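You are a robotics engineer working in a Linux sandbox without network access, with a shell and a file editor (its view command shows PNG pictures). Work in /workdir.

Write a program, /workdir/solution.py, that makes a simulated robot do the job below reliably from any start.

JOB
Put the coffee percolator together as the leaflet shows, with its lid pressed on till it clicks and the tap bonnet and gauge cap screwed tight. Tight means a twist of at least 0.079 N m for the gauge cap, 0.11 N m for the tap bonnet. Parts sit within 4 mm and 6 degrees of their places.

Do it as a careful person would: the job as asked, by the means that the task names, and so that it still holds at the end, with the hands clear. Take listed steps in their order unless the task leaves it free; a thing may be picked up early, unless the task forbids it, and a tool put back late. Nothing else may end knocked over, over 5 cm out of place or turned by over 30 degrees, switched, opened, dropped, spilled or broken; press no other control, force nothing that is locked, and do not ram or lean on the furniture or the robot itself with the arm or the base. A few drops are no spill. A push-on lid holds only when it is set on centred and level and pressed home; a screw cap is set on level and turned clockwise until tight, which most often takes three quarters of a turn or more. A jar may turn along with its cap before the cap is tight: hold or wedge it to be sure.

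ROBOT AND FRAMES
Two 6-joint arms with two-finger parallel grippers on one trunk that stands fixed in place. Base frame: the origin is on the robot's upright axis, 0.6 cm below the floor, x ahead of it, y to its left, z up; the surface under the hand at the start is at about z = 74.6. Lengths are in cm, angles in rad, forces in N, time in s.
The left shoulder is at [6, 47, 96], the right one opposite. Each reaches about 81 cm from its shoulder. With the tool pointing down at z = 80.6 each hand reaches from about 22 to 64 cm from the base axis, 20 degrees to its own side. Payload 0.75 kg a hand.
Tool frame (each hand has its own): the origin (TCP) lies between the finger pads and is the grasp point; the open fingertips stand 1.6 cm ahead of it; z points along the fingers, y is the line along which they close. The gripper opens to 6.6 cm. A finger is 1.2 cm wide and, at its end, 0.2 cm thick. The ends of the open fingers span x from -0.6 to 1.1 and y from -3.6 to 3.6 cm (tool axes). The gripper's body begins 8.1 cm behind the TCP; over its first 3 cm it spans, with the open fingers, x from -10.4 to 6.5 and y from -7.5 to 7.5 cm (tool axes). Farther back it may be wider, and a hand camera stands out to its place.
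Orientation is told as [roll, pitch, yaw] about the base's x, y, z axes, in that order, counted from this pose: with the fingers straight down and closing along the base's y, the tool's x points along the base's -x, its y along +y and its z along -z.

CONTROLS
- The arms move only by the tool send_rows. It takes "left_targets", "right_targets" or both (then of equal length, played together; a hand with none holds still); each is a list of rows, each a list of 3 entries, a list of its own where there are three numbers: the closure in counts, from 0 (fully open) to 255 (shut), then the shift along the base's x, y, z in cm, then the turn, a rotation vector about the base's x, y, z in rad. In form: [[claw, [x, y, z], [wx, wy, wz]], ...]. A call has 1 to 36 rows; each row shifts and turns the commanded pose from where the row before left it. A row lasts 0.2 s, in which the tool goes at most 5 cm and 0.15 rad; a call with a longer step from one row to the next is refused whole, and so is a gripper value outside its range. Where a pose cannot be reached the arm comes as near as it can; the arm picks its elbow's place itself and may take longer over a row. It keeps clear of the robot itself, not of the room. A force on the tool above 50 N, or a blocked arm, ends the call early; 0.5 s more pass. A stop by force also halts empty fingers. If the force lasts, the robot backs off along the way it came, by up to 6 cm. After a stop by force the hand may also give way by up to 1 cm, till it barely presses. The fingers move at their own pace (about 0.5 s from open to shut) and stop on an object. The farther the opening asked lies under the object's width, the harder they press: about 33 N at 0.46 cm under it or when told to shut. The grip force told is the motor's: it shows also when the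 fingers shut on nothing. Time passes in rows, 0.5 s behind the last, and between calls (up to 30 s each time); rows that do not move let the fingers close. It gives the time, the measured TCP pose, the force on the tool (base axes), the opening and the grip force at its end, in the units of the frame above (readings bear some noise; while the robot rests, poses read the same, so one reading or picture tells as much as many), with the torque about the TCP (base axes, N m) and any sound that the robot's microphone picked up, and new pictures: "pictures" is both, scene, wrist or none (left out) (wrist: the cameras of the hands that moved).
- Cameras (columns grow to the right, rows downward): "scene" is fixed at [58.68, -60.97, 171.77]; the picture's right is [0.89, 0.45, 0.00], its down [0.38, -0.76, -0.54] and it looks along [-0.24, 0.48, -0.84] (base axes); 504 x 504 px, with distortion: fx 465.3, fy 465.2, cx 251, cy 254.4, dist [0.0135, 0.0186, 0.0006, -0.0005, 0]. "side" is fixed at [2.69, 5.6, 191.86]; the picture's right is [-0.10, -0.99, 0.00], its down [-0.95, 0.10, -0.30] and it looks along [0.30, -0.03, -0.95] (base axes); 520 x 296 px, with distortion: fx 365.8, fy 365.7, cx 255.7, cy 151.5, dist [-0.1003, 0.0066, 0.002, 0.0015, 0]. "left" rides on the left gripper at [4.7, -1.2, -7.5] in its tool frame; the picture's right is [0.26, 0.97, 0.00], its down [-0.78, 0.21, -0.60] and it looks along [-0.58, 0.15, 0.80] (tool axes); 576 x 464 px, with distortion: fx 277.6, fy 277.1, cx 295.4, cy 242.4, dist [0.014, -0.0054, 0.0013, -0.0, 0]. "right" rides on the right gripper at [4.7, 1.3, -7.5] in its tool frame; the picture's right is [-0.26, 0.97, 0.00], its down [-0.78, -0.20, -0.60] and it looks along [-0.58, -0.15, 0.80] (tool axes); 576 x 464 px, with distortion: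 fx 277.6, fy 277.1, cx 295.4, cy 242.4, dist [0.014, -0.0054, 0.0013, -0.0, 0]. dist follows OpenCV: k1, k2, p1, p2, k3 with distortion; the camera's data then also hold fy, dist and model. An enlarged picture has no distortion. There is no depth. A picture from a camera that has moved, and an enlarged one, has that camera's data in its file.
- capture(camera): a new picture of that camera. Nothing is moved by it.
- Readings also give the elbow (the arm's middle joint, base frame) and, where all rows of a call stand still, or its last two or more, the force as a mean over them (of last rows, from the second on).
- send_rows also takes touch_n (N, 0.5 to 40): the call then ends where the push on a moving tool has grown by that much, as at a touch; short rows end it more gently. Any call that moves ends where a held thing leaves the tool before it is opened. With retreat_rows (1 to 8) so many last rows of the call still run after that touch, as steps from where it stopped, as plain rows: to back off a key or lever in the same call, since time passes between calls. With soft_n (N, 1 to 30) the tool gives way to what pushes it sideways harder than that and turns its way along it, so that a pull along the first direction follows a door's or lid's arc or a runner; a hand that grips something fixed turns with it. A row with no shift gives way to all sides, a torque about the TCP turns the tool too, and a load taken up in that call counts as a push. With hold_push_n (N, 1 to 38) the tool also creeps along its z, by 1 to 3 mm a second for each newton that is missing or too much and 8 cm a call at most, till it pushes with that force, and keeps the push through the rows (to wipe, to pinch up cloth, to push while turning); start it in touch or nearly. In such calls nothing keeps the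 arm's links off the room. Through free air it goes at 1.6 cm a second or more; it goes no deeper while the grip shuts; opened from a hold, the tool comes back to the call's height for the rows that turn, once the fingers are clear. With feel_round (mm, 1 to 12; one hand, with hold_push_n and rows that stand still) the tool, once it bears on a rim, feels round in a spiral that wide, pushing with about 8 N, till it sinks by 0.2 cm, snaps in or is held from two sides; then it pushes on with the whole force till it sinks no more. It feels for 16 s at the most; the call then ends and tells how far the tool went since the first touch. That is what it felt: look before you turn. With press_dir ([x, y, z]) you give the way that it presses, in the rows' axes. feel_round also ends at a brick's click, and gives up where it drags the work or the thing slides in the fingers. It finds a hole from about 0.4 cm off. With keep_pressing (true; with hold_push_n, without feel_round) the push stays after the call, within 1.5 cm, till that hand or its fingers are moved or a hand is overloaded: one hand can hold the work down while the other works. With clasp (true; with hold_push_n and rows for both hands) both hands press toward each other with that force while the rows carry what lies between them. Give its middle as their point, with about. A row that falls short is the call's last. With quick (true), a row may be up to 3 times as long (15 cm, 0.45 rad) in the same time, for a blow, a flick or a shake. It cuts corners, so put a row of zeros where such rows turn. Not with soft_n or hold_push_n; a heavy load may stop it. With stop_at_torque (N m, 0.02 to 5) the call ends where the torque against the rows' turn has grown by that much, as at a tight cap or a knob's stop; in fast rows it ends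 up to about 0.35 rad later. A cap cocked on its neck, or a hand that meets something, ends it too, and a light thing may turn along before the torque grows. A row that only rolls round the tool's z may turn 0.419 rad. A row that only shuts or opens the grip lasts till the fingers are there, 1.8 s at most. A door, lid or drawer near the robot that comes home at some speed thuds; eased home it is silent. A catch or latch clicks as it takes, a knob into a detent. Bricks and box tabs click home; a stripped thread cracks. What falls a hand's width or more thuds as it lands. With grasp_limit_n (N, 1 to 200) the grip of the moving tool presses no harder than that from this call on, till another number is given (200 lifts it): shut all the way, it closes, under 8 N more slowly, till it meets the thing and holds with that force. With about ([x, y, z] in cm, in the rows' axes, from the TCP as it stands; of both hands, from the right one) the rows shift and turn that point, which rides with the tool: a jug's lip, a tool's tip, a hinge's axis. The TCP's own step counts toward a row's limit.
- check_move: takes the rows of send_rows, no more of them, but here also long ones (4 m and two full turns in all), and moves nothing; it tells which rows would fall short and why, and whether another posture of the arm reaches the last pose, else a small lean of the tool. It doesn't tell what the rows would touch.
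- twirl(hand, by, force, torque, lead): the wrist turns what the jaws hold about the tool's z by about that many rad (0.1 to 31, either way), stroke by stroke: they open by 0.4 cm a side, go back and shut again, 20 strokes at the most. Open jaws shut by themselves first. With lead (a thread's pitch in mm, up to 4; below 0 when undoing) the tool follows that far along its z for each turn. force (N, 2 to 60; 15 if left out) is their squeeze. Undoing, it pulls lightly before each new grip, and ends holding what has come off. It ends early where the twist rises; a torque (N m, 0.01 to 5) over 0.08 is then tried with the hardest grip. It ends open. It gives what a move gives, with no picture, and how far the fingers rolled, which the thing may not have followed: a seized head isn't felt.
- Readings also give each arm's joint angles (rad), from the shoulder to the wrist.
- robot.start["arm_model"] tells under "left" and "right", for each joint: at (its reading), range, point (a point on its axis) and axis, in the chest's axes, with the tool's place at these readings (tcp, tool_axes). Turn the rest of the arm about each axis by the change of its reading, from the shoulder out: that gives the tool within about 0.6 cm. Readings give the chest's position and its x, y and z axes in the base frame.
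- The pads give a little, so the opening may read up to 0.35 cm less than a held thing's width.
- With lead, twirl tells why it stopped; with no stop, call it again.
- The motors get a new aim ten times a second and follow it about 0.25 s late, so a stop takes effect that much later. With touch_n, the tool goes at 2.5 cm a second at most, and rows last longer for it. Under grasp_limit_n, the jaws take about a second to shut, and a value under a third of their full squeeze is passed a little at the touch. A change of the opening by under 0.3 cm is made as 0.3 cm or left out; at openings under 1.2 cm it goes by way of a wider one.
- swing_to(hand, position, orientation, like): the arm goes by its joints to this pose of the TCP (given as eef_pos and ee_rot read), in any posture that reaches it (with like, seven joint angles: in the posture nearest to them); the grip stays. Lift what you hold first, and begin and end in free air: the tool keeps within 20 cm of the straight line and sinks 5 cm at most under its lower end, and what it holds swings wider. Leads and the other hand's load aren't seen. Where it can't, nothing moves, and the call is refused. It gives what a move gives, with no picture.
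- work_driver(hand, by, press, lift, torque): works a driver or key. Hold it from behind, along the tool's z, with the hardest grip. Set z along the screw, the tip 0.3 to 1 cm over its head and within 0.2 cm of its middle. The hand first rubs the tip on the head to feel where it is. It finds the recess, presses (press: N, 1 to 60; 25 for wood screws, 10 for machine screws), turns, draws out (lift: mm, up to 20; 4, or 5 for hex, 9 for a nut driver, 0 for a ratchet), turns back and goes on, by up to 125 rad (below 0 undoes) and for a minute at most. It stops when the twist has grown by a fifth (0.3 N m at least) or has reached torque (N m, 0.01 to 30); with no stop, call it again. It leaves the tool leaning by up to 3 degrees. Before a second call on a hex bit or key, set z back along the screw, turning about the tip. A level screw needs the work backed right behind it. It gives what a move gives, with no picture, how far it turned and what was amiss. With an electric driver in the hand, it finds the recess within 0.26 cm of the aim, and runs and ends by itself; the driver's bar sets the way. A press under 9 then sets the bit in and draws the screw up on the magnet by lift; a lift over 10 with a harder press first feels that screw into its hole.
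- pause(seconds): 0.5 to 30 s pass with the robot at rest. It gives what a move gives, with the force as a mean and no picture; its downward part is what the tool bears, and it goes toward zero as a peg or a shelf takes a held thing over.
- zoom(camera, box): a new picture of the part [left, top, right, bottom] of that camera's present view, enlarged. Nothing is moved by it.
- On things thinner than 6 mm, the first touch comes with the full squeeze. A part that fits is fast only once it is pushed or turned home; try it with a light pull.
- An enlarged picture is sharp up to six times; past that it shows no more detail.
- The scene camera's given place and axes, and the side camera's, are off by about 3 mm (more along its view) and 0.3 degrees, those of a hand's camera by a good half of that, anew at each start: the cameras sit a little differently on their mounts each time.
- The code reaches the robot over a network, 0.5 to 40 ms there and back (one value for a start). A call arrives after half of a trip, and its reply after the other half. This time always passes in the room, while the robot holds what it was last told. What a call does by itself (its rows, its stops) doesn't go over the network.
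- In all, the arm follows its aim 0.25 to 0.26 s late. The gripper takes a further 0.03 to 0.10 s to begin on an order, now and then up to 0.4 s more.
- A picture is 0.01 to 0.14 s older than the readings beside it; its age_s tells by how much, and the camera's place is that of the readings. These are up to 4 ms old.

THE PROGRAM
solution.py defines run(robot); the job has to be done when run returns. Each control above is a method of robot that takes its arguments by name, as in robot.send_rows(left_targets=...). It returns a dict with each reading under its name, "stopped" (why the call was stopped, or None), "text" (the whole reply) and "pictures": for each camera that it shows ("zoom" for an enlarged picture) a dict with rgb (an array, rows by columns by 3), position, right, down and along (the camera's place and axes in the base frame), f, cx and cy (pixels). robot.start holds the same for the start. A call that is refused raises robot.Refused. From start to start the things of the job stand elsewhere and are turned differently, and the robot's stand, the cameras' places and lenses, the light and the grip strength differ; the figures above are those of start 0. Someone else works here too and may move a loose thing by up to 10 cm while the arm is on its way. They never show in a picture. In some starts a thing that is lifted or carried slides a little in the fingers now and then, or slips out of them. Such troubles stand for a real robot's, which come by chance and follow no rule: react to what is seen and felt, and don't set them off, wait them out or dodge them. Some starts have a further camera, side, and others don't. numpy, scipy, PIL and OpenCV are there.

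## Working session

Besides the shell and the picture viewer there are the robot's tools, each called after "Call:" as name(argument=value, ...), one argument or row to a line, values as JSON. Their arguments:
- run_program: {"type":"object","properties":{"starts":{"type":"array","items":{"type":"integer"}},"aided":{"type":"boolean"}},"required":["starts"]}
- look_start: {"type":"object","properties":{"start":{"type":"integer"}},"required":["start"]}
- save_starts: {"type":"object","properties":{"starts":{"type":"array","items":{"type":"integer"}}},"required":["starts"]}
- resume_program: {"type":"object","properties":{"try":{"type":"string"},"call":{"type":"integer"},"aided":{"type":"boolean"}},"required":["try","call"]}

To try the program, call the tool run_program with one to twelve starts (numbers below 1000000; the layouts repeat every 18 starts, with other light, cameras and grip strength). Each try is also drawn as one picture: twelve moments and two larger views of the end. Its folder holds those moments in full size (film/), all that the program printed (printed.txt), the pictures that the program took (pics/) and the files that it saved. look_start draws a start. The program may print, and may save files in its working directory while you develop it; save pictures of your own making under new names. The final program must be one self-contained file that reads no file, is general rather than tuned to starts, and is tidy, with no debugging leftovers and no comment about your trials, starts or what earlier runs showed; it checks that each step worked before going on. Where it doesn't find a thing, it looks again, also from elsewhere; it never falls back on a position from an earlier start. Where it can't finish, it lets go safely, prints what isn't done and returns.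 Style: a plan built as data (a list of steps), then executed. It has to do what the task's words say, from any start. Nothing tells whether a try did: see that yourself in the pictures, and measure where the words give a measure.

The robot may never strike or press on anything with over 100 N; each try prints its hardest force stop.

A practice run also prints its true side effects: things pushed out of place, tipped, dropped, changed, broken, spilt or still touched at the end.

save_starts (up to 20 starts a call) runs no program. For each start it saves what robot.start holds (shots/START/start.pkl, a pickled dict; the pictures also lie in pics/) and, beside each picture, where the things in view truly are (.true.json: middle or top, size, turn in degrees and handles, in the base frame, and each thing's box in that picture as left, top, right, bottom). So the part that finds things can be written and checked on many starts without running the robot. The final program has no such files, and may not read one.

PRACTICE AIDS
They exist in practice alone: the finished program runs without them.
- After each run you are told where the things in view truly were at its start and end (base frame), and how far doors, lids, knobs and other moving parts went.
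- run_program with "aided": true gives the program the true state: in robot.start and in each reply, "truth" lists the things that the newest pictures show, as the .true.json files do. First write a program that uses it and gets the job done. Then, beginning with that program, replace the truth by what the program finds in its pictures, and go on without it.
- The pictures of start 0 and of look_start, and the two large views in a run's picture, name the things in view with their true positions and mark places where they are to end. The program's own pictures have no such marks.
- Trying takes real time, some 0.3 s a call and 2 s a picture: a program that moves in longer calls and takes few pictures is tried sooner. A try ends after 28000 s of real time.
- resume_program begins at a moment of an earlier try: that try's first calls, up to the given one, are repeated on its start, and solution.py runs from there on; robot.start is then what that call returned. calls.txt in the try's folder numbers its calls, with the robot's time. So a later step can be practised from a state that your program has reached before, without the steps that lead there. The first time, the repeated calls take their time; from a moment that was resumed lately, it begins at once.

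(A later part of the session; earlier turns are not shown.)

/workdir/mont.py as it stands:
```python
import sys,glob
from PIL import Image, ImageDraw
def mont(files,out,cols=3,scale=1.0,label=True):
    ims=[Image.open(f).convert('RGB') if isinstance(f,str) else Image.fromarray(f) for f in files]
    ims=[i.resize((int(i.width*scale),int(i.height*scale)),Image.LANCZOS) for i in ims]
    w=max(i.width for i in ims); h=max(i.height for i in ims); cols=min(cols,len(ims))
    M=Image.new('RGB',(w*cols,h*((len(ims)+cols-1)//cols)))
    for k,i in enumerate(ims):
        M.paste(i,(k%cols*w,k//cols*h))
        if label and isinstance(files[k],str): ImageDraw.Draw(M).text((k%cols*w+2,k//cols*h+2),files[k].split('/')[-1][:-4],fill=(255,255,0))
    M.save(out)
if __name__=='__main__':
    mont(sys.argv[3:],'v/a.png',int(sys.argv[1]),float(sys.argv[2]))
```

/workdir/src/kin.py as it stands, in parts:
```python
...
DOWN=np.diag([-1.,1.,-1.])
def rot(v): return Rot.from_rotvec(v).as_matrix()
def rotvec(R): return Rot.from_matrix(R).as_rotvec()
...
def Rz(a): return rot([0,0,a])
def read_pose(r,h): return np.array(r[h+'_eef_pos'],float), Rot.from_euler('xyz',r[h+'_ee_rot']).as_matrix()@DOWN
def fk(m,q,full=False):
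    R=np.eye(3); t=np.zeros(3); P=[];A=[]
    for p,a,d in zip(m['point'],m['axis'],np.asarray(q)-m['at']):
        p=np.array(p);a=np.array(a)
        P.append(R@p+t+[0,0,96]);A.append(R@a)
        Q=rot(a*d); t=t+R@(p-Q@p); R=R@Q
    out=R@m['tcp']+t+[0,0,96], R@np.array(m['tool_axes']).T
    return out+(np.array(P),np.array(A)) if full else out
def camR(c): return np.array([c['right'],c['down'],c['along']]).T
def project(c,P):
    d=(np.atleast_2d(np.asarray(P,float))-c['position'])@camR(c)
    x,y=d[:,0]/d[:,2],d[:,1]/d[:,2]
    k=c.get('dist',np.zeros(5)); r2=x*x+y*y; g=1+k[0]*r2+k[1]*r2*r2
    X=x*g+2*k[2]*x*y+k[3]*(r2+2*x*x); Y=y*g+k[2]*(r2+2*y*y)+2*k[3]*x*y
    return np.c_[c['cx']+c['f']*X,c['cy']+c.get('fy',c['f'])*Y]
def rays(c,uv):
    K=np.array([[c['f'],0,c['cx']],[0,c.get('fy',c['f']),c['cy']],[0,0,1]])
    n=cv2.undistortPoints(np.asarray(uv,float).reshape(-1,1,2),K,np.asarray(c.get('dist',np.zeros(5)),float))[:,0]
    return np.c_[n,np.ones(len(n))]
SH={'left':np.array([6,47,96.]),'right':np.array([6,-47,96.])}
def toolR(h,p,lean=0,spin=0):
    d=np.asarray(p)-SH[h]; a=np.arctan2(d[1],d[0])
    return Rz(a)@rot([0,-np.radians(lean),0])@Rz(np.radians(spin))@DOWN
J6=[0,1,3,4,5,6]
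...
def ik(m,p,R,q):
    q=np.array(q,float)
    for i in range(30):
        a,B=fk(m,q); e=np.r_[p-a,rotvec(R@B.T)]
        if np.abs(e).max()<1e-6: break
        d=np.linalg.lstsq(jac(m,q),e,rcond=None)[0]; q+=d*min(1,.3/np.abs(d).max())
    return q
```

View /workdir/v/a.png

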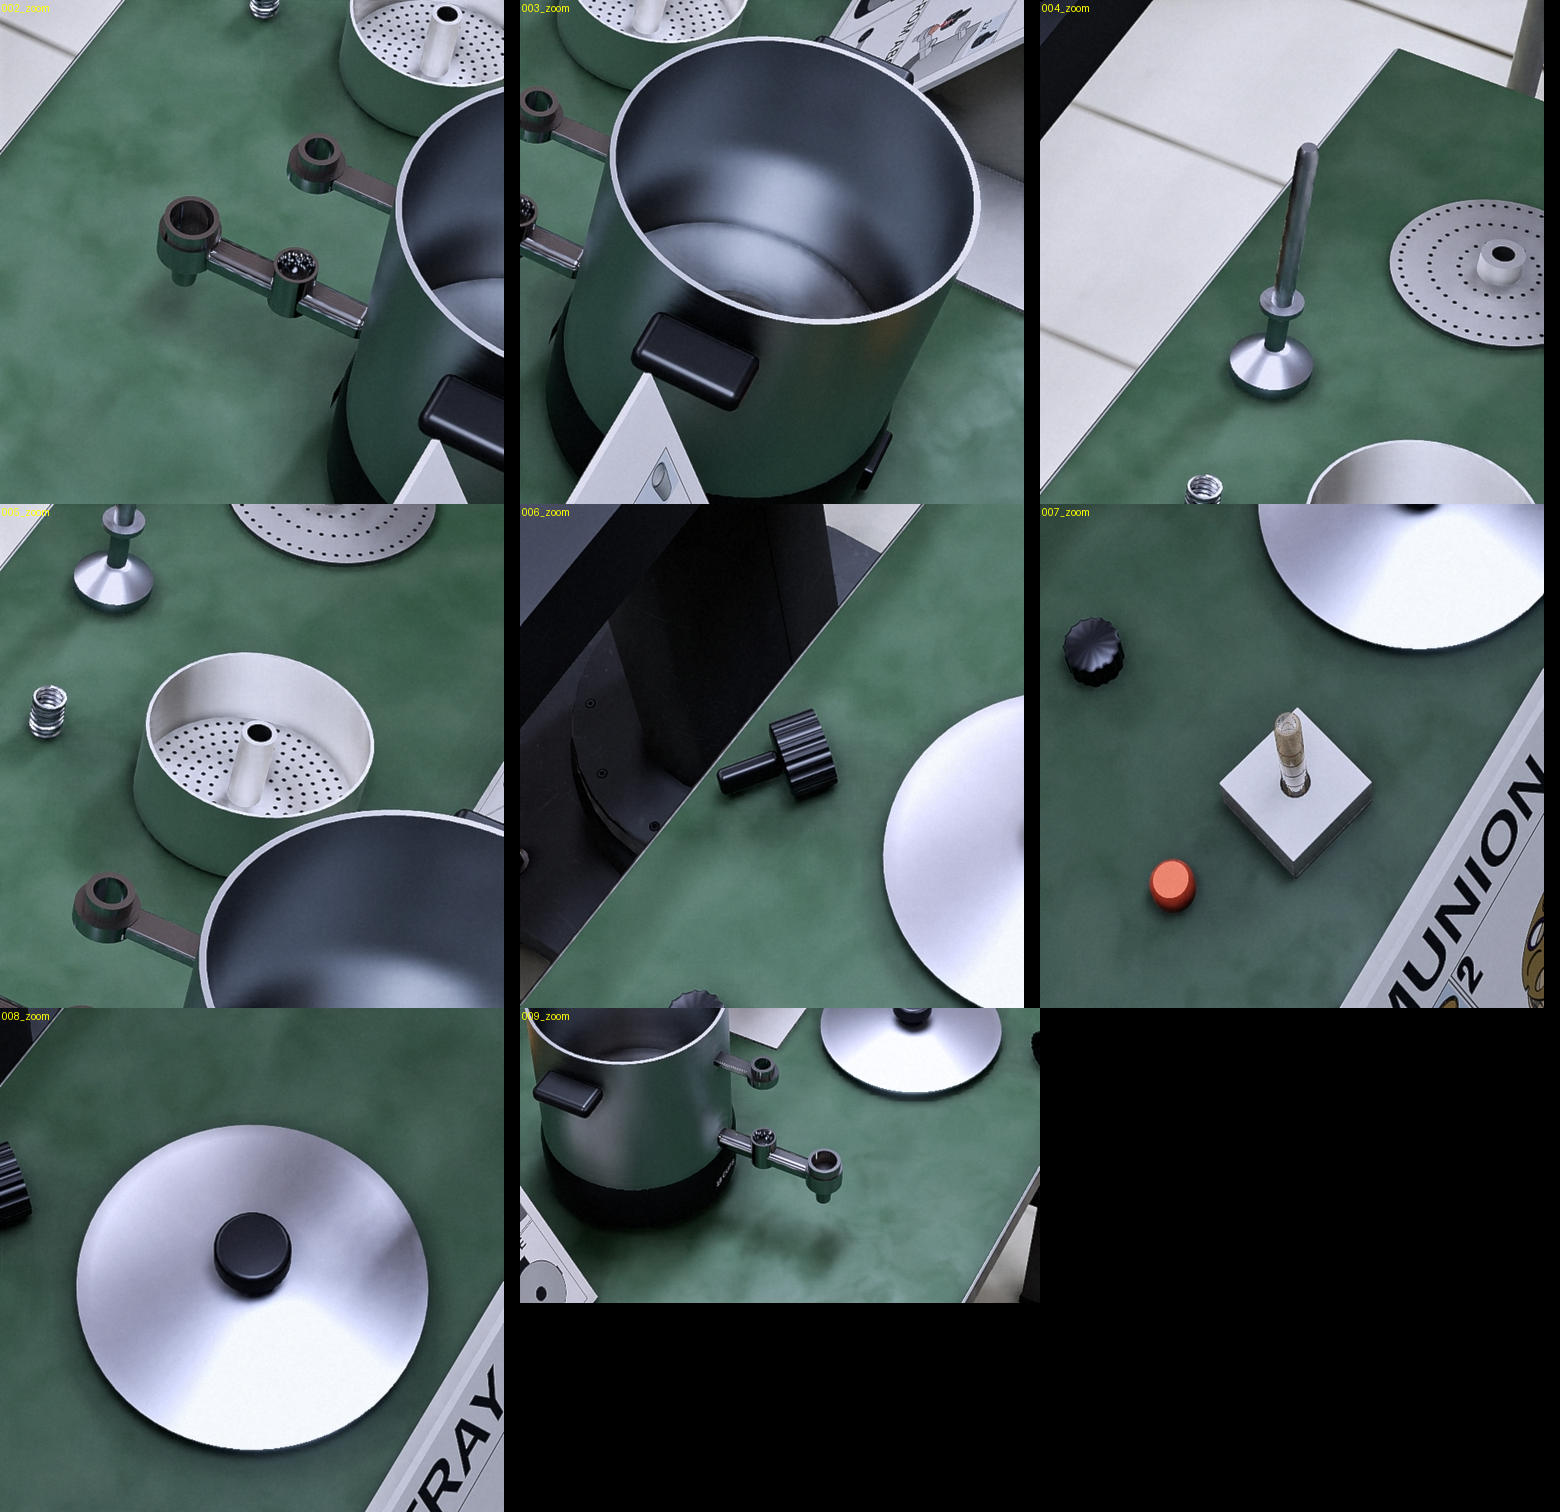

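```bash
cd /workdir; ls runs/004_start0/pics | head -12 | tr '\n' ' '; ls runs/004_start0/pics | wc -l; python3 - <<'E'
import pickle
from mont import mont
L=pickle.load(open('runs/004_start0/log.pkl','rb'))
print(L[3][1]['pictures'].keys())
mont([L[i][1]['pictures'][h]['rgb'] for h,I in(('left',(3,7,11)),('right',(3,9,17))) for i in I],'v/a.png',3,.85)
E
```

```text
000_left.json 000_left.png 000_right.json 000_right.png 000_scene.json 000_scene.png 000_side.json 000_side.png 001_left.json 001_left.png 001_right.json 001_right.png 88
dict_keys(['right', 'left'])
```

View /workdir/v/a.png

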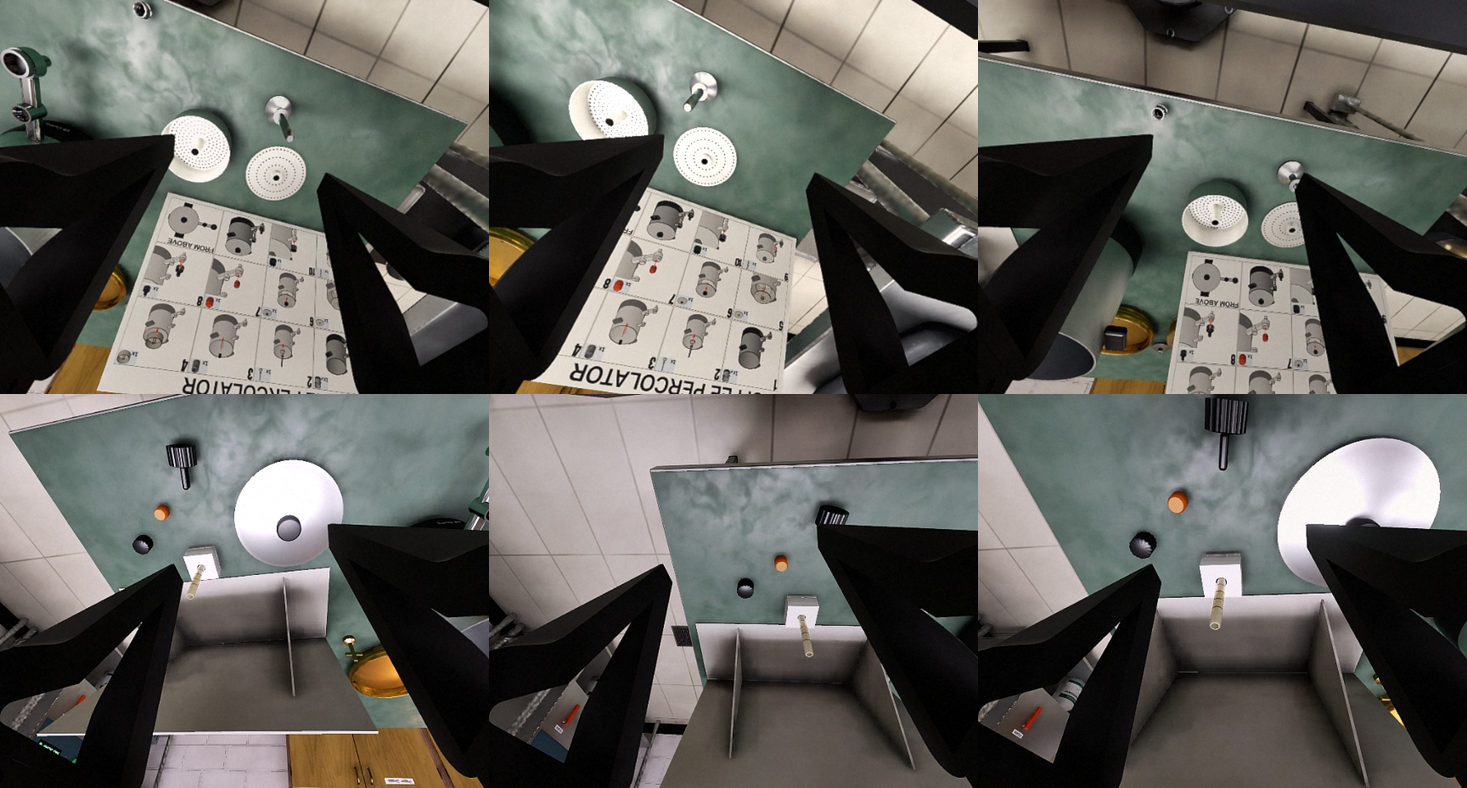

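```bash
cd /workdir; cat > src/sfm.py <<'E'
from kin import *
import scipy.sparse as sp
def feats(pic,mask):
    g=cv2.cvtColor(pic['rgb'],cv2.COLOR_RGB2GRAY)
    k,d=cv2.SIFT_create(1500,contrastThreshold=0.012,enable_precise_upscale=True).detectAndCompute(g,mask)
    d=np.sqrt(d/d.sum(1,keepdims=True))
    return rays(pic,[x.pt for x in k]),d.astype('f4')
def tracks(F):
    par={}
    def find(a):
        while par.setdefault(a,a)!=a: par[a]=par[par[a]]; a=par[a]
        return a
    for i in range(len(F)):
        for j in range(i):
            S=F[i][1]@F[j][1].T; b=S.argmax(1); s=np.sort(S,1)[:,-2:]; d=np.sqrt(np.maximum(2-2*s,0))
            a=np.nonzero((d[:,1]<.78*d[:,0])&(S.argmax(0)[b]==np.arange(len(b))))[0]; b=b[a]
            if len(a)<20: continue
            E,inl=cv2.findEssentialMat(F[i][0][a,:2],F[j][0][b,:2],np.eye(3),cv2.RANSAC,.999,1/280)
            if inl is None or inl.sum()<18: continue
            for x,y in zip(a[inl[:,0]>0],b[inl[:,0]>0]): par[find((i,x))]=find((j,y))
    G={}
    for a in list(par): G.setdefault(find(a),[]).append(a)
    T=[g for g in G.values() if len(g)>=3 and len({a for a,_ in g})==len(g)]
    ci=np.array([a for g in T for a,_ in g]); pi=np.array([k for k,g in enumerate(T) for _ in g]); ob=np.array([F[a][0][b] for g in T for a,b in g])
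    return ci,pi,ob
def triang(C,R,ci,pi,ob):
    d=np.einsum('nij,nj->ni',R[ci],ob); d/=np.linalg.norm(d,axis=1)[:,None]
    M=np.eye(3)-d[:,:,None]*d[:,None,:]; n=pi.max()+1
    A=np.zeros((n,3,3));b=np.zeros((n,3)); np.add.at(A,pi,M); np.add.at(b,pi,np.einsum('nij,nj->ni',M,C[ci]))
    return np.linalg.solve(A+1e-9*np.eye(3),b[...,None])[...,0]
def hat(v):
    H=np.zeros(v.shape[:-1]+(3,3)); H[...,2,1]=v[...,0];H[...,0,2]=v[...,1];H[...,1,0]=v[...,2]; return H-np.swapaxes(H,-1,-2)
def ba(model,x,sig,ci,pi,ob,X=None,iters=25,verbose=False):
    C,R=model(x); n=pi.max()+1
    if X is None: X=triang(C,R,ci,pi,ob)
    for it in range(iters):
        C,R=model(x); D=np.zeros((len(C),6,len(x)))
        if it in(3,6,9): X=triang(C,R,ci,pi,ob)
        for k in range(len(x)):
            y=x.copy(); y[k]+=1e-5; C2,R2=model(y); D[:,:3,k]=(C2-C)/1e-5; D[:,3:,k]=rotvec(R2@np.swapaxes(R,1,2))/1e-5
        v=X[pi]-C[ci]; c=np.einsum('nji,nj->ni',R[ci],v); z=np.maximum(c[:,2],2); r=(c[:,:2]/z[:,None]-ob[:,:2])*280
        e=np.linalg.norm(r,axis=1); s=max(.5,10*.65**it); w=1/(1+(e/s)**2)/.3**2*(c[:,2]>3)
        P=np.zeros((len(c),2,3)); P[:,0,0]=P[:,1,1]=1/z; P[:,:,2]=-c[:,:2]/z[:,None]**2
        JX=280*P@np.swapaxes(R[ci],1,2); Jc=np.concatenate([-JX,JX@hat(v)],2)@D[ci]
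        V=np.zeros((n,3,3)); np.add.at(V,pi,np.einsum('n,nai,naj->nij',w,JX,JX)); V+=1e-3*np.eye(3)
        W=np.zeros((n,3,len(x))); np.add.at(W,pi,np.swapaxes(JX,1,2)@(Jc*w[:,None,None]))
        g=np.zeros((n,3)); np.add.at(g,pi,np.einsum('n,nai,na->ni',w,JX,r)); Vi=np.linalg.inv(V)
        Jf=Jc.reshape(-1,len(x)); wf=np.repeat(w,2); VW=(Vi@W).reshape(-1,len(x))
        H=Jf.T@(Jf*wf[:,None])-W.reshape(-1,len(x)).T@VW+np.diag(1/sig**2)
        dx=-np.linalg.solve(H,Jf.T@(r.ravel()*wf)-VW.T@g.ravel()+x/sig**2)
        x=x+dx; X=X-np.einsum('nij,nj->ni',Vi,g+W@dx)
    print('median',np.median(e).round(3),'inl',(e<1).mean().round(3),len(e))
    return x,X,e,H
def load(run,h,idx=None):
    L=pickle.load(open(f'runs/{run}/log.pkl','rb')); m=L[0][1]['arm_model'][h]
    Rs=[r for c,r in L if h in r['pictures']]
    mx=np.percentile([r['pictures'][h]['rgb'].max(2) for r in Rs],85,axis=0)
    mask=cv2.erode((mx>75).astype('u1'),np.ones((15,15)))*255
    return m,Rs,tracks([feats(r['pictures'][h],mask) for r in Rs])
def mount(r,h):
    p,R=read_pose(r,h); c=r['pictures'][h]; return R.T@(c['position']-p), Rot.from_matrix(R.T@camR(c)).as_matrix()
def free(run,h):
    m,Rs,T=load(run,h)
    P=np.array([read_pose(r,h)[0] for r in Rs]); Q=np.array([read_pose(r,h)[1] for r in Rs]); t,M=mount(Rs[0],h)
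    print('mount',t,np.std([mount(r,h)[0] for r in Rs],0))
    def model(x):
        x=x.reshape(-1,6); R=rot(x[:,3:])@Q; return P+x[:,:3]+R@t,R@M
    x,X,e,H=ba(model,np.zeros(6*len(P)),np.tile([.4]*3+[.1]*3,len(P)),*T)
    return m,Rs,T,P,Q,x.reshape(-1,6),X,e,H
E
python3 - <<'E'
import sys; sys.path.insert(0,'src')
from sfm import *
np.set_printoptions(linewidth=200,suppress=True,precision=2)
for h in('left','right'):
    o=m,Rs,T,P,Q,x,X,e,H=free('004_start0',h)
    pickle.dump(o,open(f'v/free_{h}.pkl','wb'))
    for i in range(len(P)): print(i,P[i].round(),x[i,:3],np.degrees(x[i,3:]),'tool',np.degrees(Q[i].T@x[i,3:]),((T[0]==i)&(e<1)).sum())
E
```

```text
mount [ 4.84 -1.13 -7.61] [0.02 0.02 0.02]
median 0.213 inl 0.875 5180
0 [ 33.  12. 100.] [0.04 0.06 0.04] [0.73 0.61 0.68] tool [-0.72  0.62 -0.68] 127
1 [ 33.  25. 105.] [-0.02  0.2  -0.03] [0.24 0.54 0.75] tool [ 0.46  0.36 -0.76] 146
2 [ 33.  25. 105.] [-0.05  0.07  0.01] [0.45 0.5  0.67] tool [-0.02  0.66 -0.68] 193
3 [ 33.  25. 105.] [-0.04  0.03  0.04] [0.52 0.66 0.72] tool [-0.52  0.65 -0.73] 389
4 [ 33.  25. 105.] [ 0.01 -0.02  0.03] [0.59 0.77 0.74] tool [-0.98  0.04 -0.73] 97
5 [ 33.  25. 105.] [ 0.13 -0.07  0.16] [0.69 1.1  0.63] tool [-0.97 -0.89 -0.59] 14
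6 [ 33.  25. 105.] [-0.05  0.02  0.05] [0.55 0.65 0.74] tool [-0.55  0.64 -0.75] 369
7 [ 33.  35. 105.] [-0.03 -0.05  0.04] [0.2  0.75 0.83] tool [-0.27  0.72 -0.84] 354
8 [ 33.  45. 106.] [-0.01 -0.12  0.06] [-0.24  0.54  0.63] tool [ 0.29  0.51 -0.64] 282
9 [ 25.  45. 101.] [-0.02 -0.05 -0.09] [-0.31  0.68  0.7 ] tool [ 0.38  0.64 -0.71] 161
10 [ 25.  30. 100.] [-0.06  0.15 -0.1 ] [0.56 0.72 0.81] tool [-0.4   0.81 -0.82] 160
11 [ 25.  18. 100.] [ 0.01  0.18 -0.08] [0.89 0.5  0.87] tool [-0.82  0.6  -0.88] 131
12 [ 32.  18. 100.] [ 0.03  0.06 -0.01] [0.77 0.65 0.77] tool [-0.74  0.68 -0.78] 218
13 [ 40.  25. 108.] [-0.02 -0.09  0.14] [0.48 0.69 0.6 ] tool [-0.44  0.71 -0.61] 311
14 [ 40.  25. 108.] [-0.06 -0.04 -0.06] [0.22 0.82 0.65] tool [-0.37  0.7  -0.7 ] 233
15 [ 44.  20. 108.] [ 0.   -0.03 -0.12] [-0.08  0.94  0.68] tool [-0.02  0.71 -0.92] 113
16 [ 40.  25. 108.] [-0.03 -0.07  0.17] [0.41 0.67 0.61] tool [-0.37  0.69 -0.61] 329
17 [36. 35. 95.] [ 0.05 -0.04 -0.03] [0.16 0.68 0.9 ] tool [-0.13  0.67 -0.91] 249
18 [36. 35. 95.] [ 0.04 -0.14  0.03] [0.39 0.46 0.92] tool [-0.13  0.55 -0.95] 159
19 [36. 35. 95.] [ 0.03  0.01 -0.2 ] [-0.01  0.7   0.9 ] tool [-0.18  0.61 -0.95] 236
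20 [36. 35. 95.] [ 0.07 -0.06 -0.02] [0.19 0.68 0.93] tool [-0.16  0.67 -0.94] 260
mount [ 4.6   1.25 -7.52] [0.02 0.02 0.02]
median 0.309 inl 0.822 2229
0 [ 38. -30. 103.] [-0.04 -0.07 -0.09] [-2.99 -1.49  4.24] tool [ 3.07 -1.52 -4.17] 118
1 [ 33. -25. 104.] [ 0.13 -0.07  0.02] [-2.36 -2.06  4.06] tool [ 2.69  1.79 -3.99] 42
2 [ 33. -25. 105.] [ 0.15 -0.03  0.03] [-2.38 -2.02  4.14] tool [ 3.17 -0.01 -4.1 ] 128
3 [ 33. -25. 105.] [ 0.12 -0.08  0.04] [-2.44 -1.96  4.  ] tool [ 2.43 -2.04 -3.97] 160
4 [ 33. -25. 105.] [ 0.17 -0.04  0.1 ] [-2.3  -2.13  4.06] tool [-0.25 -3.22 -3.99] 78
5 [ 33. -25. 105.] [ 0.37 -0.02 -0.05] [-2.42 -1.87  3.92] tool [-2.42 -2.07 -3.82] 53
6 [ 33. -25. 105.] [ 0.18 -0.01  0.05] [-2.33 -2.13  4.02] tool [ 2.29 -2.19 -4.01] 186
7 [ 33. -35. 105.] [-0.02 -0.14 -0.11] [-3.27 -1.36  4.09] tool [ 3.11 -1.71 -4.09] 154
8 [ 33. -45. 105.] [-0.35 -0.28 -0.1 ] [-3.9   0.05  4.14] tool [ 3.89  0.35 -4.14] 67
9 [ 25. -45. 100.] [-0.31  0.03 -0.04] [-4.46 -0.2   4.19] tool [ 4.44  0.26 -4.21] 11
10 [ 25. -30. 100.] [ 0.4  -0.08  0.25] [-1.74 -2.    4.75] tool [ 2.14 -1.63 -4.73] 35
11 [ 25. -18. 100.] [0.39 0.35 0.23] [-1.14 -2.8   4.69] tool [ 1.46 -2.68 -4.67] 36
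12 [ 33. -18. 100.] [0.16 0.18 0.16] [-1.81 -2.45  4.54] tool [ 1.89 -2.39 -4.54] 91
13 [ 40. -25. 108.] [-0.08 -0.13 -0.11] [-2.77 -1.78  3.36] tool [ 2.85 -1.67 -3.35] 126
14 [ 40. -25. 108.] [-0.12 -0.12 -0.03] [-3.49 -2.38  3.71] tool [ 2.34 -1.45 -4.91] 68
15 [ 44. -20. 108.] [-0.2   0.18  0.05] [-4.05 -2.82  3.49] tool [ 1.98 -0.3  -5.71] 19
16 [ 40. -25. 108.] [-0.04 -0.16 -0.1 ] [-2.6  -1.75  3.42] tool [ 2.71 -1.6  -3.4 ] 137
17 [ 36. -35.  95.] [-0.2   0.06 -0.07] [-3.06 -1.11  5.5 ] tool [ 3.14 -1.01 -5.47] 92
18 [ 36. -35.  95.] [-0.18 -0.02 -0.07] [-2.28 -0.75  5.41] tool [ 3.54 -1.12 -4.6 ] 79
19 [ 36. -35.  95.] [-0.34  0.35 -0.1 ] [-4.   -1.55  5.58] tool [ 2.57 -0.87 -6.49] 60
20 [ 36. -35.  95.] [-0.18  0.1  -0.07] [-3.06 -1.04  5.57] tool [ 3.1  -0.94 -5.56] 93
```

```bash
cd /workdir; python3 - <<'E'
import sys; sys.path.insert(0,'src')
from sfm import *
np.set_printoptions(linewidth=200,suppress=True,precision=2)
for h in('left','right'):
    m,Rs,T,P,Q,x,X,e,H=pickle.load(open(f'v/free_{h}.pkl','rb'))
    t,M=mount(Rs[0],h)
    q=np.array([ik(m,p,R,r[h+'_joint angles']) for p,R,r in zip(P,Q,Rs)])
    F=[fk(m,a,True) for a in q]
    def tau(f):
        p,R,Pj,A=f; ms=[(1,.8,(Pj[1]+Pj[3])/2),(3,.7,(Pj[3]+Pj[5])/2),(5,.9,(Pj[5]+p)/2)]
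        return [sum(A[j]@np.cross(c-Pj[j],[0,0,-.098*w]) for k,w,c in ms if k>=j) for j in range(7)]
    G=np.array([tau(f) for f in F])
    def A(x):
        d=np.zeros(7); d[J6]=x[:6]; c=np.zeros(7); c[[1,3,4,5]]=x[6:10]
        o=[fk(m,a+d+c*g) for a,g in zip(q,G)]; p=np.array([a for a,b in o]); R=np.array([b for a,b in o])
        return p+R@(t+x[10:13]),R@rot(x[13:16])@M
    sig=np.r_[.01,[.05]*5,[.01]*4,[.17]*3,[.003]*3]
    y,X2,e2,H2=ba(A,np.zeros(16),sig,*T)
    s=np.sqrt(np.diag(np.linalg.inv(H2)))
    print(np.degrees(y[:10]),y[10:13],np.degrees(y[13:]));print(np.degrees(s[:10]),s[10:13])
    print([round(float(np.median(e2[T[0]==i])/np.median(e[T[0]==i])),1) for i in range(len(P))])
E
```

```text
median 0.282 inl 0.86 5180
[ 0.   -0.59  0.67  0.6   1.06  0.89  0.03 -0.02  0.23  0.17] [-0.   -0.06  0.01] [-0.17 -0.03  0.  ]
[0.5  0.04 0.03 0.01 0.02 0.17 0.   0.01 0.24 0.04] [0.01 0.02 0.03]
[1.5, 1.4, 1.5, 1.2, 1.3, 1.0, 1.2, 2.2, 1.7, 1.6, 1.4, 1.3, 1.1, 1.4, 1.1, 1.2, 1.0, 1.2, 1.3, 1.2, 1.4]
median 0.389 inl 0.774 2229
[ 0.   -0.65 -0.46 -4.43  0.24 -3.12  0.01 -0.12 -0.32  0.13] [ 0.03 -0.   -0.14] [-0.09  0.06 -0.01]
[0.49 0.09 0.09 0.01 0.06 0.17 0.01 0.03 0.36 0.06] [0.02 0.02 0.03]
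[1.2, 1.1, 1.1, 4.7, 1.0, 1.3, 1.2, 1.0, 1.3, 2.6, 1.6, 1.2, 0.9, 1.3, 1.2, 1.2, 1.3, 1.2, 1.2, 0.9, 1.2]
```

```bash
cd /workdir; python3 - <<'E'
import sys; sys.path.insert(0,'src')
from sfm import *
np.set_printoptions(linewidth=200,suppress=True,precision=2)
for h in('left','right'):
    m,Rs,T,P,Q,x,X,e,H=pickle.load(open(f'v/free_{h}.pkl','rb'))
    t=np.mean([mount(r,h)[0] for r in Rs],0); M=Rot.from_matrix([mount(r,h)[1] for r in Rs]).mean().as_matrix()
    print('mount rot sd mrad',1000*np.std([rotvec(mount(r,h)[1]@M.T) for r in Rs],0))
    Qc=np.array([Rot.from_matrix(camR(r['pictures'][h])).as_matrix()@M.T for r in Rs]); Pc=np.array([r['pictures'][h]['position'] for r in Rs])-Qc@t
    for name,PP,QQ in(('eef',P,Q),('cam',Pc,Qc)):
        q=np.array([ik(m,p,R,r[h+'_joint angles']) for p,R,r in zip(PP,QQ,Rs)])
        def A(x):
            d=np.zeros((len(q),7)); d[:,J6]=x[:6]
            if len(x)>12: d[:,J6]+=x[12:].reshape(-1,6)
            o=[fk(m,a) for a in q+d]; p=np.array([a for a,b in o]); R=np.array([b for a,b in o])
            return p+R@(t+x[6:9]),R@rot(x[9:12])@M
        sig=np.r_[.01,[.05]*5,[.17]*3,[.003]*3]
        y,X2,e2,H2=ba(A,np.zeros(12),sig,*T)
        print(name,np.degrees(y[:6]),y[6:9],np.degrees(y[9:]))
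    C0,R0=A(y)
    def B(x):
        x=x.reshape(-1,6); return C0+x[:,:3],rot(x[:,3:])@R0
    z,X3,e3,H3=ba(B,np.zeros(6*len(q)),np.tile([.05]*3+[.002]*3,len(q)),*T)
    z=z.reshape(-1,6); print('mm',10*z[:,:3].T,'deg',np.degrees(z[:,3:]).T,sep='\n')
E
```

```text
mount rot sd mrad [0.76 0.69 0.63]
median 0.29 inl 0.861 5180
eef [ 0.   -0.3   0.42  0.61  1.06  0.85] [ 0.06 -0.05 -0.04] [-0.08 -0.06  0.  ]
median 0.254 inl 0.867 5180
cam [-0.   -0.37  0.38  0.62  1.17  0.77] [ 0.03 -0.02 -0.09] [-0.06 -0.06 -0.  ]
median 0.211 inl 0.874 5180
mm
[[-0.16  0.22  0.06  0.12  0.11  0.15 -0.08  0.19  0.07  0.05 -0.04  0.17  0.06 -0.11 -0.08 -0.12  0.16 -0.18 -0.49 -0.1   0.02]
 [ 0.41  0.24  0.15  0.06 -0.14  0.06  0.04 -0.06  0.45  0.27 -0.01 -0.27  0.1  -0.13 -0.19 -0.08 -0.21 -0.01 -0.65  0.09 -0.11]
 [ 0.11 -0.37 -0.16  0.19 -0.16  0.08 -0.1   0.07  0.05  0.47  0.21 -0.04  0.06 -0.14 -0.21  0.2   0.08 -0.02 -0.32  0.03 -0.05]]
deg
[[-0.01 -0.03 -0.03 -0.02  0.02  0.04  0.02  0.01 -0.05 -0.01 -0.01  0.01 -0.03  0.04  0.02 -0.08  0.02  0.02  0.04  0.    0.02]
 [-0.02  0.02 -0.03  0.   -0.01  0.01  0.03  0.04  0.01  0.01  0.02  0.   -0.01 -0.03 -0.04  0.01 -0.02 -0.03 -0.09 -0.01 -0.  ]
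 [-0.03  0.02 -0.02 -0.    0.03 -0.06  0.01  0.04 -0.02 -0.02 -0.01 -0.01 -0.01  0.01  0.    0.05  0.    0.    0.06 -0.    0.  ]]
mount rot sd mrad [0.71 0.7  0.44]
median 0.388 inl 0.772 2229
eef [ 0.   -0.48 -0.84 -4.43  0.07 -3.12] [ 0.01  0.02 -0.1 ] [-0.01  0.1  -0.01]
median 0.364 inl 0.782 2229
cam [ 0.   -0.66 -0.71 -4.42  0.07 -3.02] [0.02 0.03 0.02] [ 0.04  0.02 -0.01]
median 0.314 inl 0.824 2229
mm
[[-0.1   0.02 -0.11 -0.45  0.    0.1   0.12 -0.02  0.07  0.18  0.13  0.54  0.39 -0.51 -0.57  0.21 -0.02 -0.14 -0.07  0.01  0.25]
 [ 0.09 -0.06  0.15 -0.12  0.1  -0.1   0.15  0.12 -0.04  0.1  -0.57  0.38  0.07 -0.04 -0.57  0.16 -0.03  0.26 -0.21  0.07  0.09]
 [ 0.37  0.05  0.3   0.06  0.27 -0.47  0.23 -0.13  0.27 -0.04 -0.01 -0.44 -0.31  0.01 -0.2   0.23  0.28  0.07 -0.03 -0.38 -0.15]]
deg
[[-0.   -0.01 -0.01 -0.11  0.01 -0.02 -0.01 -0.02  0.04  0.04  0.09  0.    0.02 -0.01  0.03 -0.    0.04 -0.02  0.01 -0.03 -0.02]
 [ 0.   -0.    0.    0.08 -0.02  0.04  0.01 -0.04  0.01 -0.04  0.03 -0.02  0.01 -0.03 -0.03  0.04  0.04 -0.02  0.04 -0.02  0.04]
 [ 0.01 -0.03  0.03 -0.05  0.01 -0.03 -0.02  0.03  0.07 -0.07 -0.   -0.02 -0.04 -0.01  0.01  0.03  0.   -0.02  0.06  0.03  0.02]]
```

```bash
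cd /workdir; python3 - <<'E'
import sys,json; sys.path.insert(0,'src')
from sfm import *
np.set_printoptions(linewidth=200,suppress=True,precision=2)
def cam(n): return {k:np.array(v) if isinstance(v,list) else v for k,v in json.load(open(f'runs/003_start3/pics/{n}_zoom.json')).items()}
a,b=cam('002'),cam('009')
for n,u,v,r in(('tap',(191,215),(305,150),26),('gauge',(319,148),(243,56),20.5),('socket',(296,265),(244,129),22),('spout',(184,277),(302,190),12)):
    X=triang(np.array([a['position'],b['position']]),np.array([camR(a),camR(b)]),np.array([0,1]),np.array([0,0]),np.r_[rays(a,u),rays(b,v)])[0]
    print(n,X-[0,0,74.8],r/a['f']*((X-a['position'])@a['along']))
E
cat > src/e2.py <<'E'
def run(robot):
    S=robot.start; cmd={h:read_pose(S,h) for h in SH}; log=[(dict(cmd),S)]; grip={h:0 for h in SH}
    def go(T,pics='none',v=3,show=True,**k):
        n=max(max(np.linalg.norm(T[h][0]-cmd[h][0])/v,np.linalg.norm(rotvec(T[h][1]@cmd[h][1].T))/.12) for h in T); n=int(n)+1
        kw={h+'_targets':[[grip[h],list((T[h][0]-cmd[h][0])/n),list(rotvec(T[h][1]@cmd[h][1].T)/n)]]*n for h in T}
        r=robot.send_rows(**kw,pictures=pics,**k); cmd.update(T); log.append((dict(cmd),r))
        for h in T:
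            p,R=read_pose(r,h)
            if show: print(h,np.round(T[h][0],1),np.round(p-T[h][0],2),np.round(np.degrees(rotvec(R@T[h][1].T)),1),r[h+'_wrist_force'],r[h+'_gripper_width'],r[h+'_finger_force'],r['stopped'] or '')
        return r
    import time
    for p in ((30,30,100),(43,14,99)):
        pl=np.array(p,float); pr=pl*[1,-1,1]
        r=go({'left':(pl,toolR('left',pl,10,0)),'right':(pr,toolR('right',pr,10,0))})
        q0={h:ik(S['arm_model'][h],*cmd[h],r[h+'_joint angles']) for h in SH}
        t0=time.time()
        for a in np.r_[np.arange(0,48,4),np.arange(48,-48,-4),np.arange(-48,49,4),-48,48,0]:
            go({h:fk(S['arm_model'][h],q0[h]+a/1000*np.array([.5,.7,0,-.7,1,1,1])) for h in SH},show=False)
        print(time.time()-t0)
    pot=[t for t in S['truth'] if t['name']=='percolator pot'][0]
    a=np.radians(pot['yaw']-90); u=np.array([np.cos(a),np.sin(a),0]); c=np.array(pot['centre']); c[2]=pot['foot_top_z'][0]
    tap=c+12.1*u+[0,0,6.5]
    go({'right':(np.array([28,-45,105.]),DOWN),'left':(np.array([30,20,106.]),DOWN)})
    R=Rz(np.pi*.999-1.5)@DOWN
    R=Rz(-1.57)@DOWN
    go({'left':(tap+[0,0,22],R)}); go({'left':(tap+[0,0,5],R)},'both'); go({'left':(tap,R)},'both',v=1)
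    grip['left']=255; go({'left':(tap,R)},'both')
    for k in range(1,5): go({'left':(tap+u*k*2,R)},v=.5)
    ax=tap+u*(8-19)
    for k in range(1,7): go({'left':(ax+Rz(k*.13)@u*19,R)},v=.5)
    grip['left']=0; go({'left':cmd['left']},'both'); go({'left':(cmd['left'][0]+[0,0,5],R)},'both')
    pickle.dump(log,open('log.pkl','wb'))
E
cat src/kin.py src/e2.py > solution.py
```

```text
tap [40.57 -0.2   9.3 ] 1.2253825753815955
gauge [46.06 -0.33 17.59] 0.88966525028317
socket [46.06 -0.34  9.16] 1.021330519337413
spout [40.65 -0.12  4.36] 0.5869518485829816
```

Call:
run_program(
  starts=[0],
  aided=true,
)

```text
start 0: the program ran to its end; ended at 130 s after 147 calls; force stops 0; side effects: none; picture: runs/005_start0/film.png
truly, at the start (base frame, cm): percolator pot middle [49.8, -0.7, 84.6], turned -96.0 degrees; pump stem middle [35.6, 30.5, 81.4], turned -108.0 degrees; stem spring middle [29.3, 10.7, 75.7], turned 29.0 degrees; coffee basket middle [44.0, 19.8, 76.9], turned -177.0 degrees; water spreader middle [46.3, 34.0, 75.3], turned 74.0 degrees; gauge tube middle [48.0, -38.4, 80.3], turned -93.0 degrees; tap seal middle [38.3, -42.0, 75.7], turned 46.0 degrees; percolator lid middle [43.1, -22.9, 76.9], turned 88.0 degrees; gauge cap middle [43.0, -47.7, 75.7], turned 136.0 degrees; tap bonnet middle [33.1, -36.0, 76.4], turned -12.0 degrees; tube holder middle [48.0, -38.4, 76.1], turned -93.0 degrees; leaflet middle [62.1, -37.5, 87.9], turned 88.0 degrees; leaflet middle [65.6, 36.4, 87.9], turned -92.0 degrees
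truly, at the end (base frame, cm): percolator pot middle [49.8, -0.7, 84.6], turned -96.0 degrees; pump stem middle [35.6, 30.5, 81.4], turned -108.0 degrees; stem spring middle [29.3, 10.7, 75.7], turned 29.0 degrees; coffee basket middle [44.0, 19.8, 76.9], turned -177.0 degrees; water spreader middle [46.3, 34.0, 75.3], turned 74.0 degrees; gauge tube middle [48.0, -38.4, 80.3], turned -93.0 degrees; tap seal middle [38.3, -42.0, 75.7], turned 46.0 degrees; percolator lid middle [43.1, -22.9, 76.9], turned 88.0 degrees; gauge cap middle [43.0, -47.7, 75.7], turned 136.0 degrees; tap bonnet middle [33.1, -36.0, 76.4], turned -12.0 degrees; tube holder middle [48.0, -38.4, 76.1], turned -93.0 degrees; leaflet middle [62.1, -37.5, 87.9], turned 88.0 degrees; brass cross middle [73.7, -11.8, 77.7], turned 88.0 degrees
left [ 30.  30. 100.] [ 0.06 -0.43  0.38] [-0.7  0.9 -0.2] [2.1, -1.5, 1.4] 6.59 0.1 
right [ 30. -30. 100.] [ 0.16 -0.07  0.11] [ 0.2  0.6 -0.3] [2.2, 1.3, 0.4] 6.59 0.1 
34.59174561500549
left [43. 14. 99.] [-0.18  0.44 -0.05] [-0.2  1.2  0.4] [-2.2, 2.0, -0.6] 6.59 0.1 
right [ 43. -14.  99.] [-0.04 -0.46 -0.1 ] [-0.1  0.5 -0.4] [-3.0, -1.9, -1.5] 6.59 0.1 
35.52638244628906
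right [ 28. -45. 105.] [0.36 0.3  0.32] [ 0.5 -0.4  0.3] [2.0, -0.3, 0.3] 6.59 0.0 
left [ 30.  20. 106.] [ 0.53 -0.07  0.1 ] [-0.3  0.1  0.1] [2.2, -1.9, 0.7] 6.59 0.0 
left [ 37.8   0.6 103.1] [-0.82  2.85  0.12] [ 0.9  2.  12.7] [-1.2, 2.6, -0.8] 6.59 0.1 
left [37.8  0.6 86.1] [-0.96  3.01  0.93] [-0.3  1.6 12.7] [0.2, 0.4, 1.0] 6.59 0.1 
left [37.8  0.6 81.1] [-0.9   2.99  0.8 ] [-0.3  1.5 12.7] [0.4, -0.1, 1.9] 6.59 0.0 
left [37.8  0.6 81.1] [-1.    3.18  0.45] [ 0.2  1.8 12.6] [-1.6, 2.2, 0.6] 0.0 25.7 
left [35.8  0.8 81.1] [-1.08  3.21 -0.79] [ 1.3  2.2 12.2] [2.6, -2.9, -1.0] 0.0 25.5 
left [33.8  1.  81.1] [-1.03  3.17 -0.63] [ 1.2  2.1 12.2] [1.6, -3.4, -1.1] 0.0 25.5 
left [31.8  1.2 81.1] [-1.02  3.24 -0.62] [ 1.3  2.  12.2] [2.5, -3.9, -0.8] 0.0 25.9 
left [29.8  1.4 81.1] [-0.95  3.24 -0.48] [ 1.2  1.9 12.2] [2.8, -2.9, 0.4] 0.0 25.8 
left [29.7 -1.1 81.1] [-1.12  3.34  0.28] [ 0.6  1.7 12.2] [-1.6, 3.5, 1.1] 0.0 25.4 
left [29.9 -3.5 81.1] [-1.03  3.41  0.33] [ 0.6  1.8 12.2] [-1.4, 3.6, 1.2] 0.0 26.3 
left [30.5 -5.9 81.1] [-1.1   3.35  0.24] [ 0.7  1.8 12.3] [-1.8, 4.2, 0.0] 0.0 25.4 
left [31.3 -8.3 81.1] [-1.04  3.36  0.16] [ 0.7  1.9 12.2] [-3.2, 4.4, -0.1] 0.0 26.2 
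left [ 32.5 -10.4  81.1] [-1.05  3.2   0.1 ] [ 0.3  1.8 12.2] [-1.7, 3.3, 1.0] 0.0 25.3 
left [ 33.9 -12.5  81.1] [-2.46  5.2   0.13] [ 0.3  1.8 12.2] [-0.8, 3.7, 0.8] 0.0 25.7 
left [ 33.9 -12.5  81.1] [-2.56  5.41 -0.66] [ 1.   1.9 12.2] [-0.8, 2.2, 0.3] 6.59 0.0 
left [ 33.9 -12.5  86.1] [-2.67  5.62 -3.12] [ 1.4  2.1 12.1] [0.5, -0.8, -0.9] 6.59 0.1
```

```bash
cd /workdir; cat > plot.py <<'E'
import numpy as np, cv2
COL=[(200,0,0),(0,130,0),(0,0,220),(200,120,0),(150,0,150),(0,150,150),(0,0,0)]
def plot(series,w=300,h=240,title=''):
    im=np.full((h,w,3),255,'u1'); A=np.concatenate([np.c_[x,y] for x,y in series]); lo,hi=A.min(0),A.max(0); hi=np.maximum(hi,lo+1e-9)
    f=lambda x,y:np.c_[10+(np.asarray(x)-lo[0])/(hi[0]-lo[0])*(w-20),h-10-(np.asarray(y)-lo[1])/(hi[1]-lo[1])*(h-35)].astype('i4')
    cv2.polylines(im,[f([lo[0],hi[0]],[0,0]),f([0,0],[lo[1],hi[1]])],False,(200,200,200))
    for k,(x,y) in enumerate(series):
        cv2.polylines(im,[f(x,y)],False,COL[k%7],1,cv2.LINE_AA)
        for p in f(x,y): cv2.circle(im,tuple(map(int,p)),1,COL[k%7],-1)
    cv2.putText(im,f'{title} x {lo[0]:.1f}..{hi[0]:.1f} y {lo[1]:.2f}..{hi[1]:.2f}',(2,12),0,.38,(0,0,0),1,cv2.LINE_AA); return im
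E
python3 - <<'E'
import sys; sys.path.insert(0,'src')
from kin import *
from plot import plot
from mont import mont
L=pickle.load(open('runs/005_start0/log.pkl','rb'))
r=L[131][1]; print([l for l in r['text'].split('\n') if not l.startswith(('left_','right_','chest'))], r['stopped'],[k for k in r if k not in L[0][1]])
I=[]
for h in SH:
    m=L[0][1]['arm_model'][h]; D=[]
    for a,b in((1,65),(65,129)):
        q=np.array([ik(m,*read_pose(r,h),r[h+'_joint angles']) for c,r in L[a:b]]); qc=np.array([ik(m,*c[h],r[h+'_joint angles']) for c,r in L[a:b]])
        D.append(((qc-qc[0])*1000,(q-qc)*1000))
    for j in J6: I.append(plot([(x[:,j],y[:,j]) for x,y in D],250,220,f'{h[0]}{j}'))
mont(I,'v/a.png',6)
E
```

```text
['time_s: 105.5', "left joints allow a turn about the tool's z of: [3.84, -2.094]", "right joints allow a turn about the tool's z of: [2.967, -3.142]"] None ["left joints allow a turn about the tool's z of", "right joints allow a turn about the tool's z of"]
```

View /workdir/v/a.png

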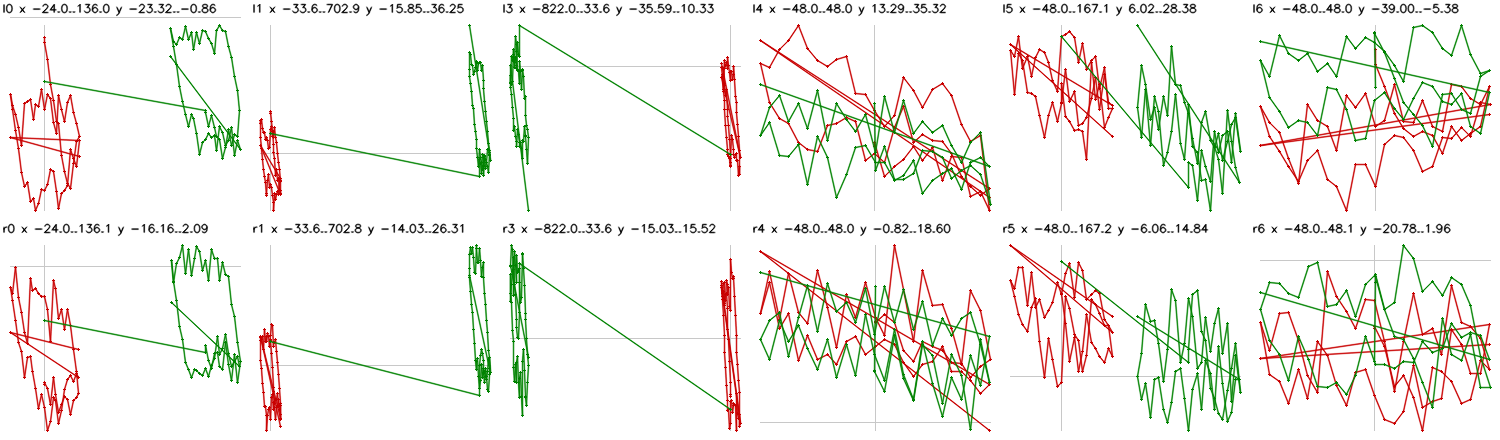

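```bash
cd /workdir; python3 - <<'E'
import pickle
L=pickle.load(open('runs/005_start0/log.pkl','rb'))
for i in range(130,148):
    r=L[i][1]; t=[l for l in r['text'].split('\n') if not l.startswith(('left_','right_','chest','time')) and 'allow a turn' not in l]
    if t: print(i,t)
E
cat > src/go.py <<'E'
class Go:
    def __init__(s,robot):
        s.robot=robot; s.r=robot.start; s.log=[({},s.r)]; s.grip={h:0 for h in SH}
    def pose(s,h): return read_pose(s.r,h)
    def note(s,r,hs,T=None):
        s.r=r; s.log.append((T,r))
        for h in hs:
            p,R=read_pose(r,h)
            print(len(s.log)-1,h[0],np.round(p,2),*((np.round(p-T[h][0],2),np.round(np.degrees(rotvec(R@T[h][1].T)),1)) if T else ()),r.get(h+'_mean force',r[h+'_wrist_force']),r[h+'_ft_torque'],r[h+'_gripper_width'],r[h+'_finger_force'],r['stopped'] or '',*[l for l in r['text'].split('\n') if not l.startswith(('left_','right_','chest','time')) and 'allow a turn' not in l])
    def __call__(s,T,pics='none',v=3,it=1,**k):
        for i in range(it):
            cmd={h:s.pose(h) for h in T}
            n=max(max(np.linalg.norm(T[h][0]-cmd[h][0])/v,np.linalg.norm(rotvec(T[h][1]@cmd[h][1].T))/.12) for h in T); n=int(n)+1
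            kw={h+'_targets':[[s.grip[h],list((T[h][0]-cmd[h][0])/n),list(rotvec(T[h][1]@cmd[h][1].T)/n)]]*n for h in T}
            r=s.robot.send_rows(**kw,pictures=pics if i==it-1 else 'none',**k); s.note(r,T if i==it-1 else [],T)
        return r
    def rel(s,h,d,n=1,w=(0,0,0),**k):
        r=s.robot.send_rows(**{h+'_targets':[[s.grip[h],list(np.array(d)/n),list(np.array(w)/n)]]*n+[[s.grip[h],[0,0,0],[0,0,0]]]*3},**k); s.note(r,[h]); return r
    def true(s,n,r=None): return [t for t in (r or s.robot.start)['truth'] if t['name']==n][0]
    def save(s): pickle.dump(s.log,open('log.pkl','wb'))
E
cat > src/e3.py <<'E'
def run(robot):
    go=Go(robot)
    pot=go.true('percolator pot')
    a=np.radians(pot['yaw']-90); u=np.array([np.cos(a),np.sin(a),0]); c=np.array(pot['centre']); c[2]=pot['foot_top_z'][0]
    tap=c+12.3*u+[0,0,8]
    go({'right':(np.array([28,-45,105.]),DOWN),'left':(np.array([30,8,100.]),DOWN)})
    R=Rz(-1.57)@DOWN
    go({'left':(tap+u*6+[0,0,15],R)}); go({'left':(tap+[0,0,5],R)},'both',it=2); go({'left':(tap,R)},'both',v=1,it=3)
    go.grip['left']=255; go.rel('left',[0,0,0],pictures='both')
    for k in range(1,5): go.rel('left',u*2,4)
    for k in range(1,7): go.rel('left',(Rz(-k*.13)-Rz(-(k-1)*.13))@u*19,5)
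    go.grip['left']=0; go.rel('left',[0,0,0]); go.rel('left',[0,0,5],3,pictures='both')
    go.save()
E
cat src/kin.py src/go.py src/e3.py > solution.py
```

```text
132 ['left hand out of reach, approached as far as the arm can: row 13 (row 13: the arm is stretched; short by 1.5 cm and 0.105 rad)']
145 ['left hand out of reach, approached as far as the arm can: row 1 (row 1: joint 2 at its end (1 is at the shoulder); short by 0.6 cm and 0.0 rad)']
147 ['left hand out of reach, approached as far as the arm can: row 2 (row 2: joint 2 at its end (1 is at the shoulder); short by 1.7 cm and 0.0 rad)']
```

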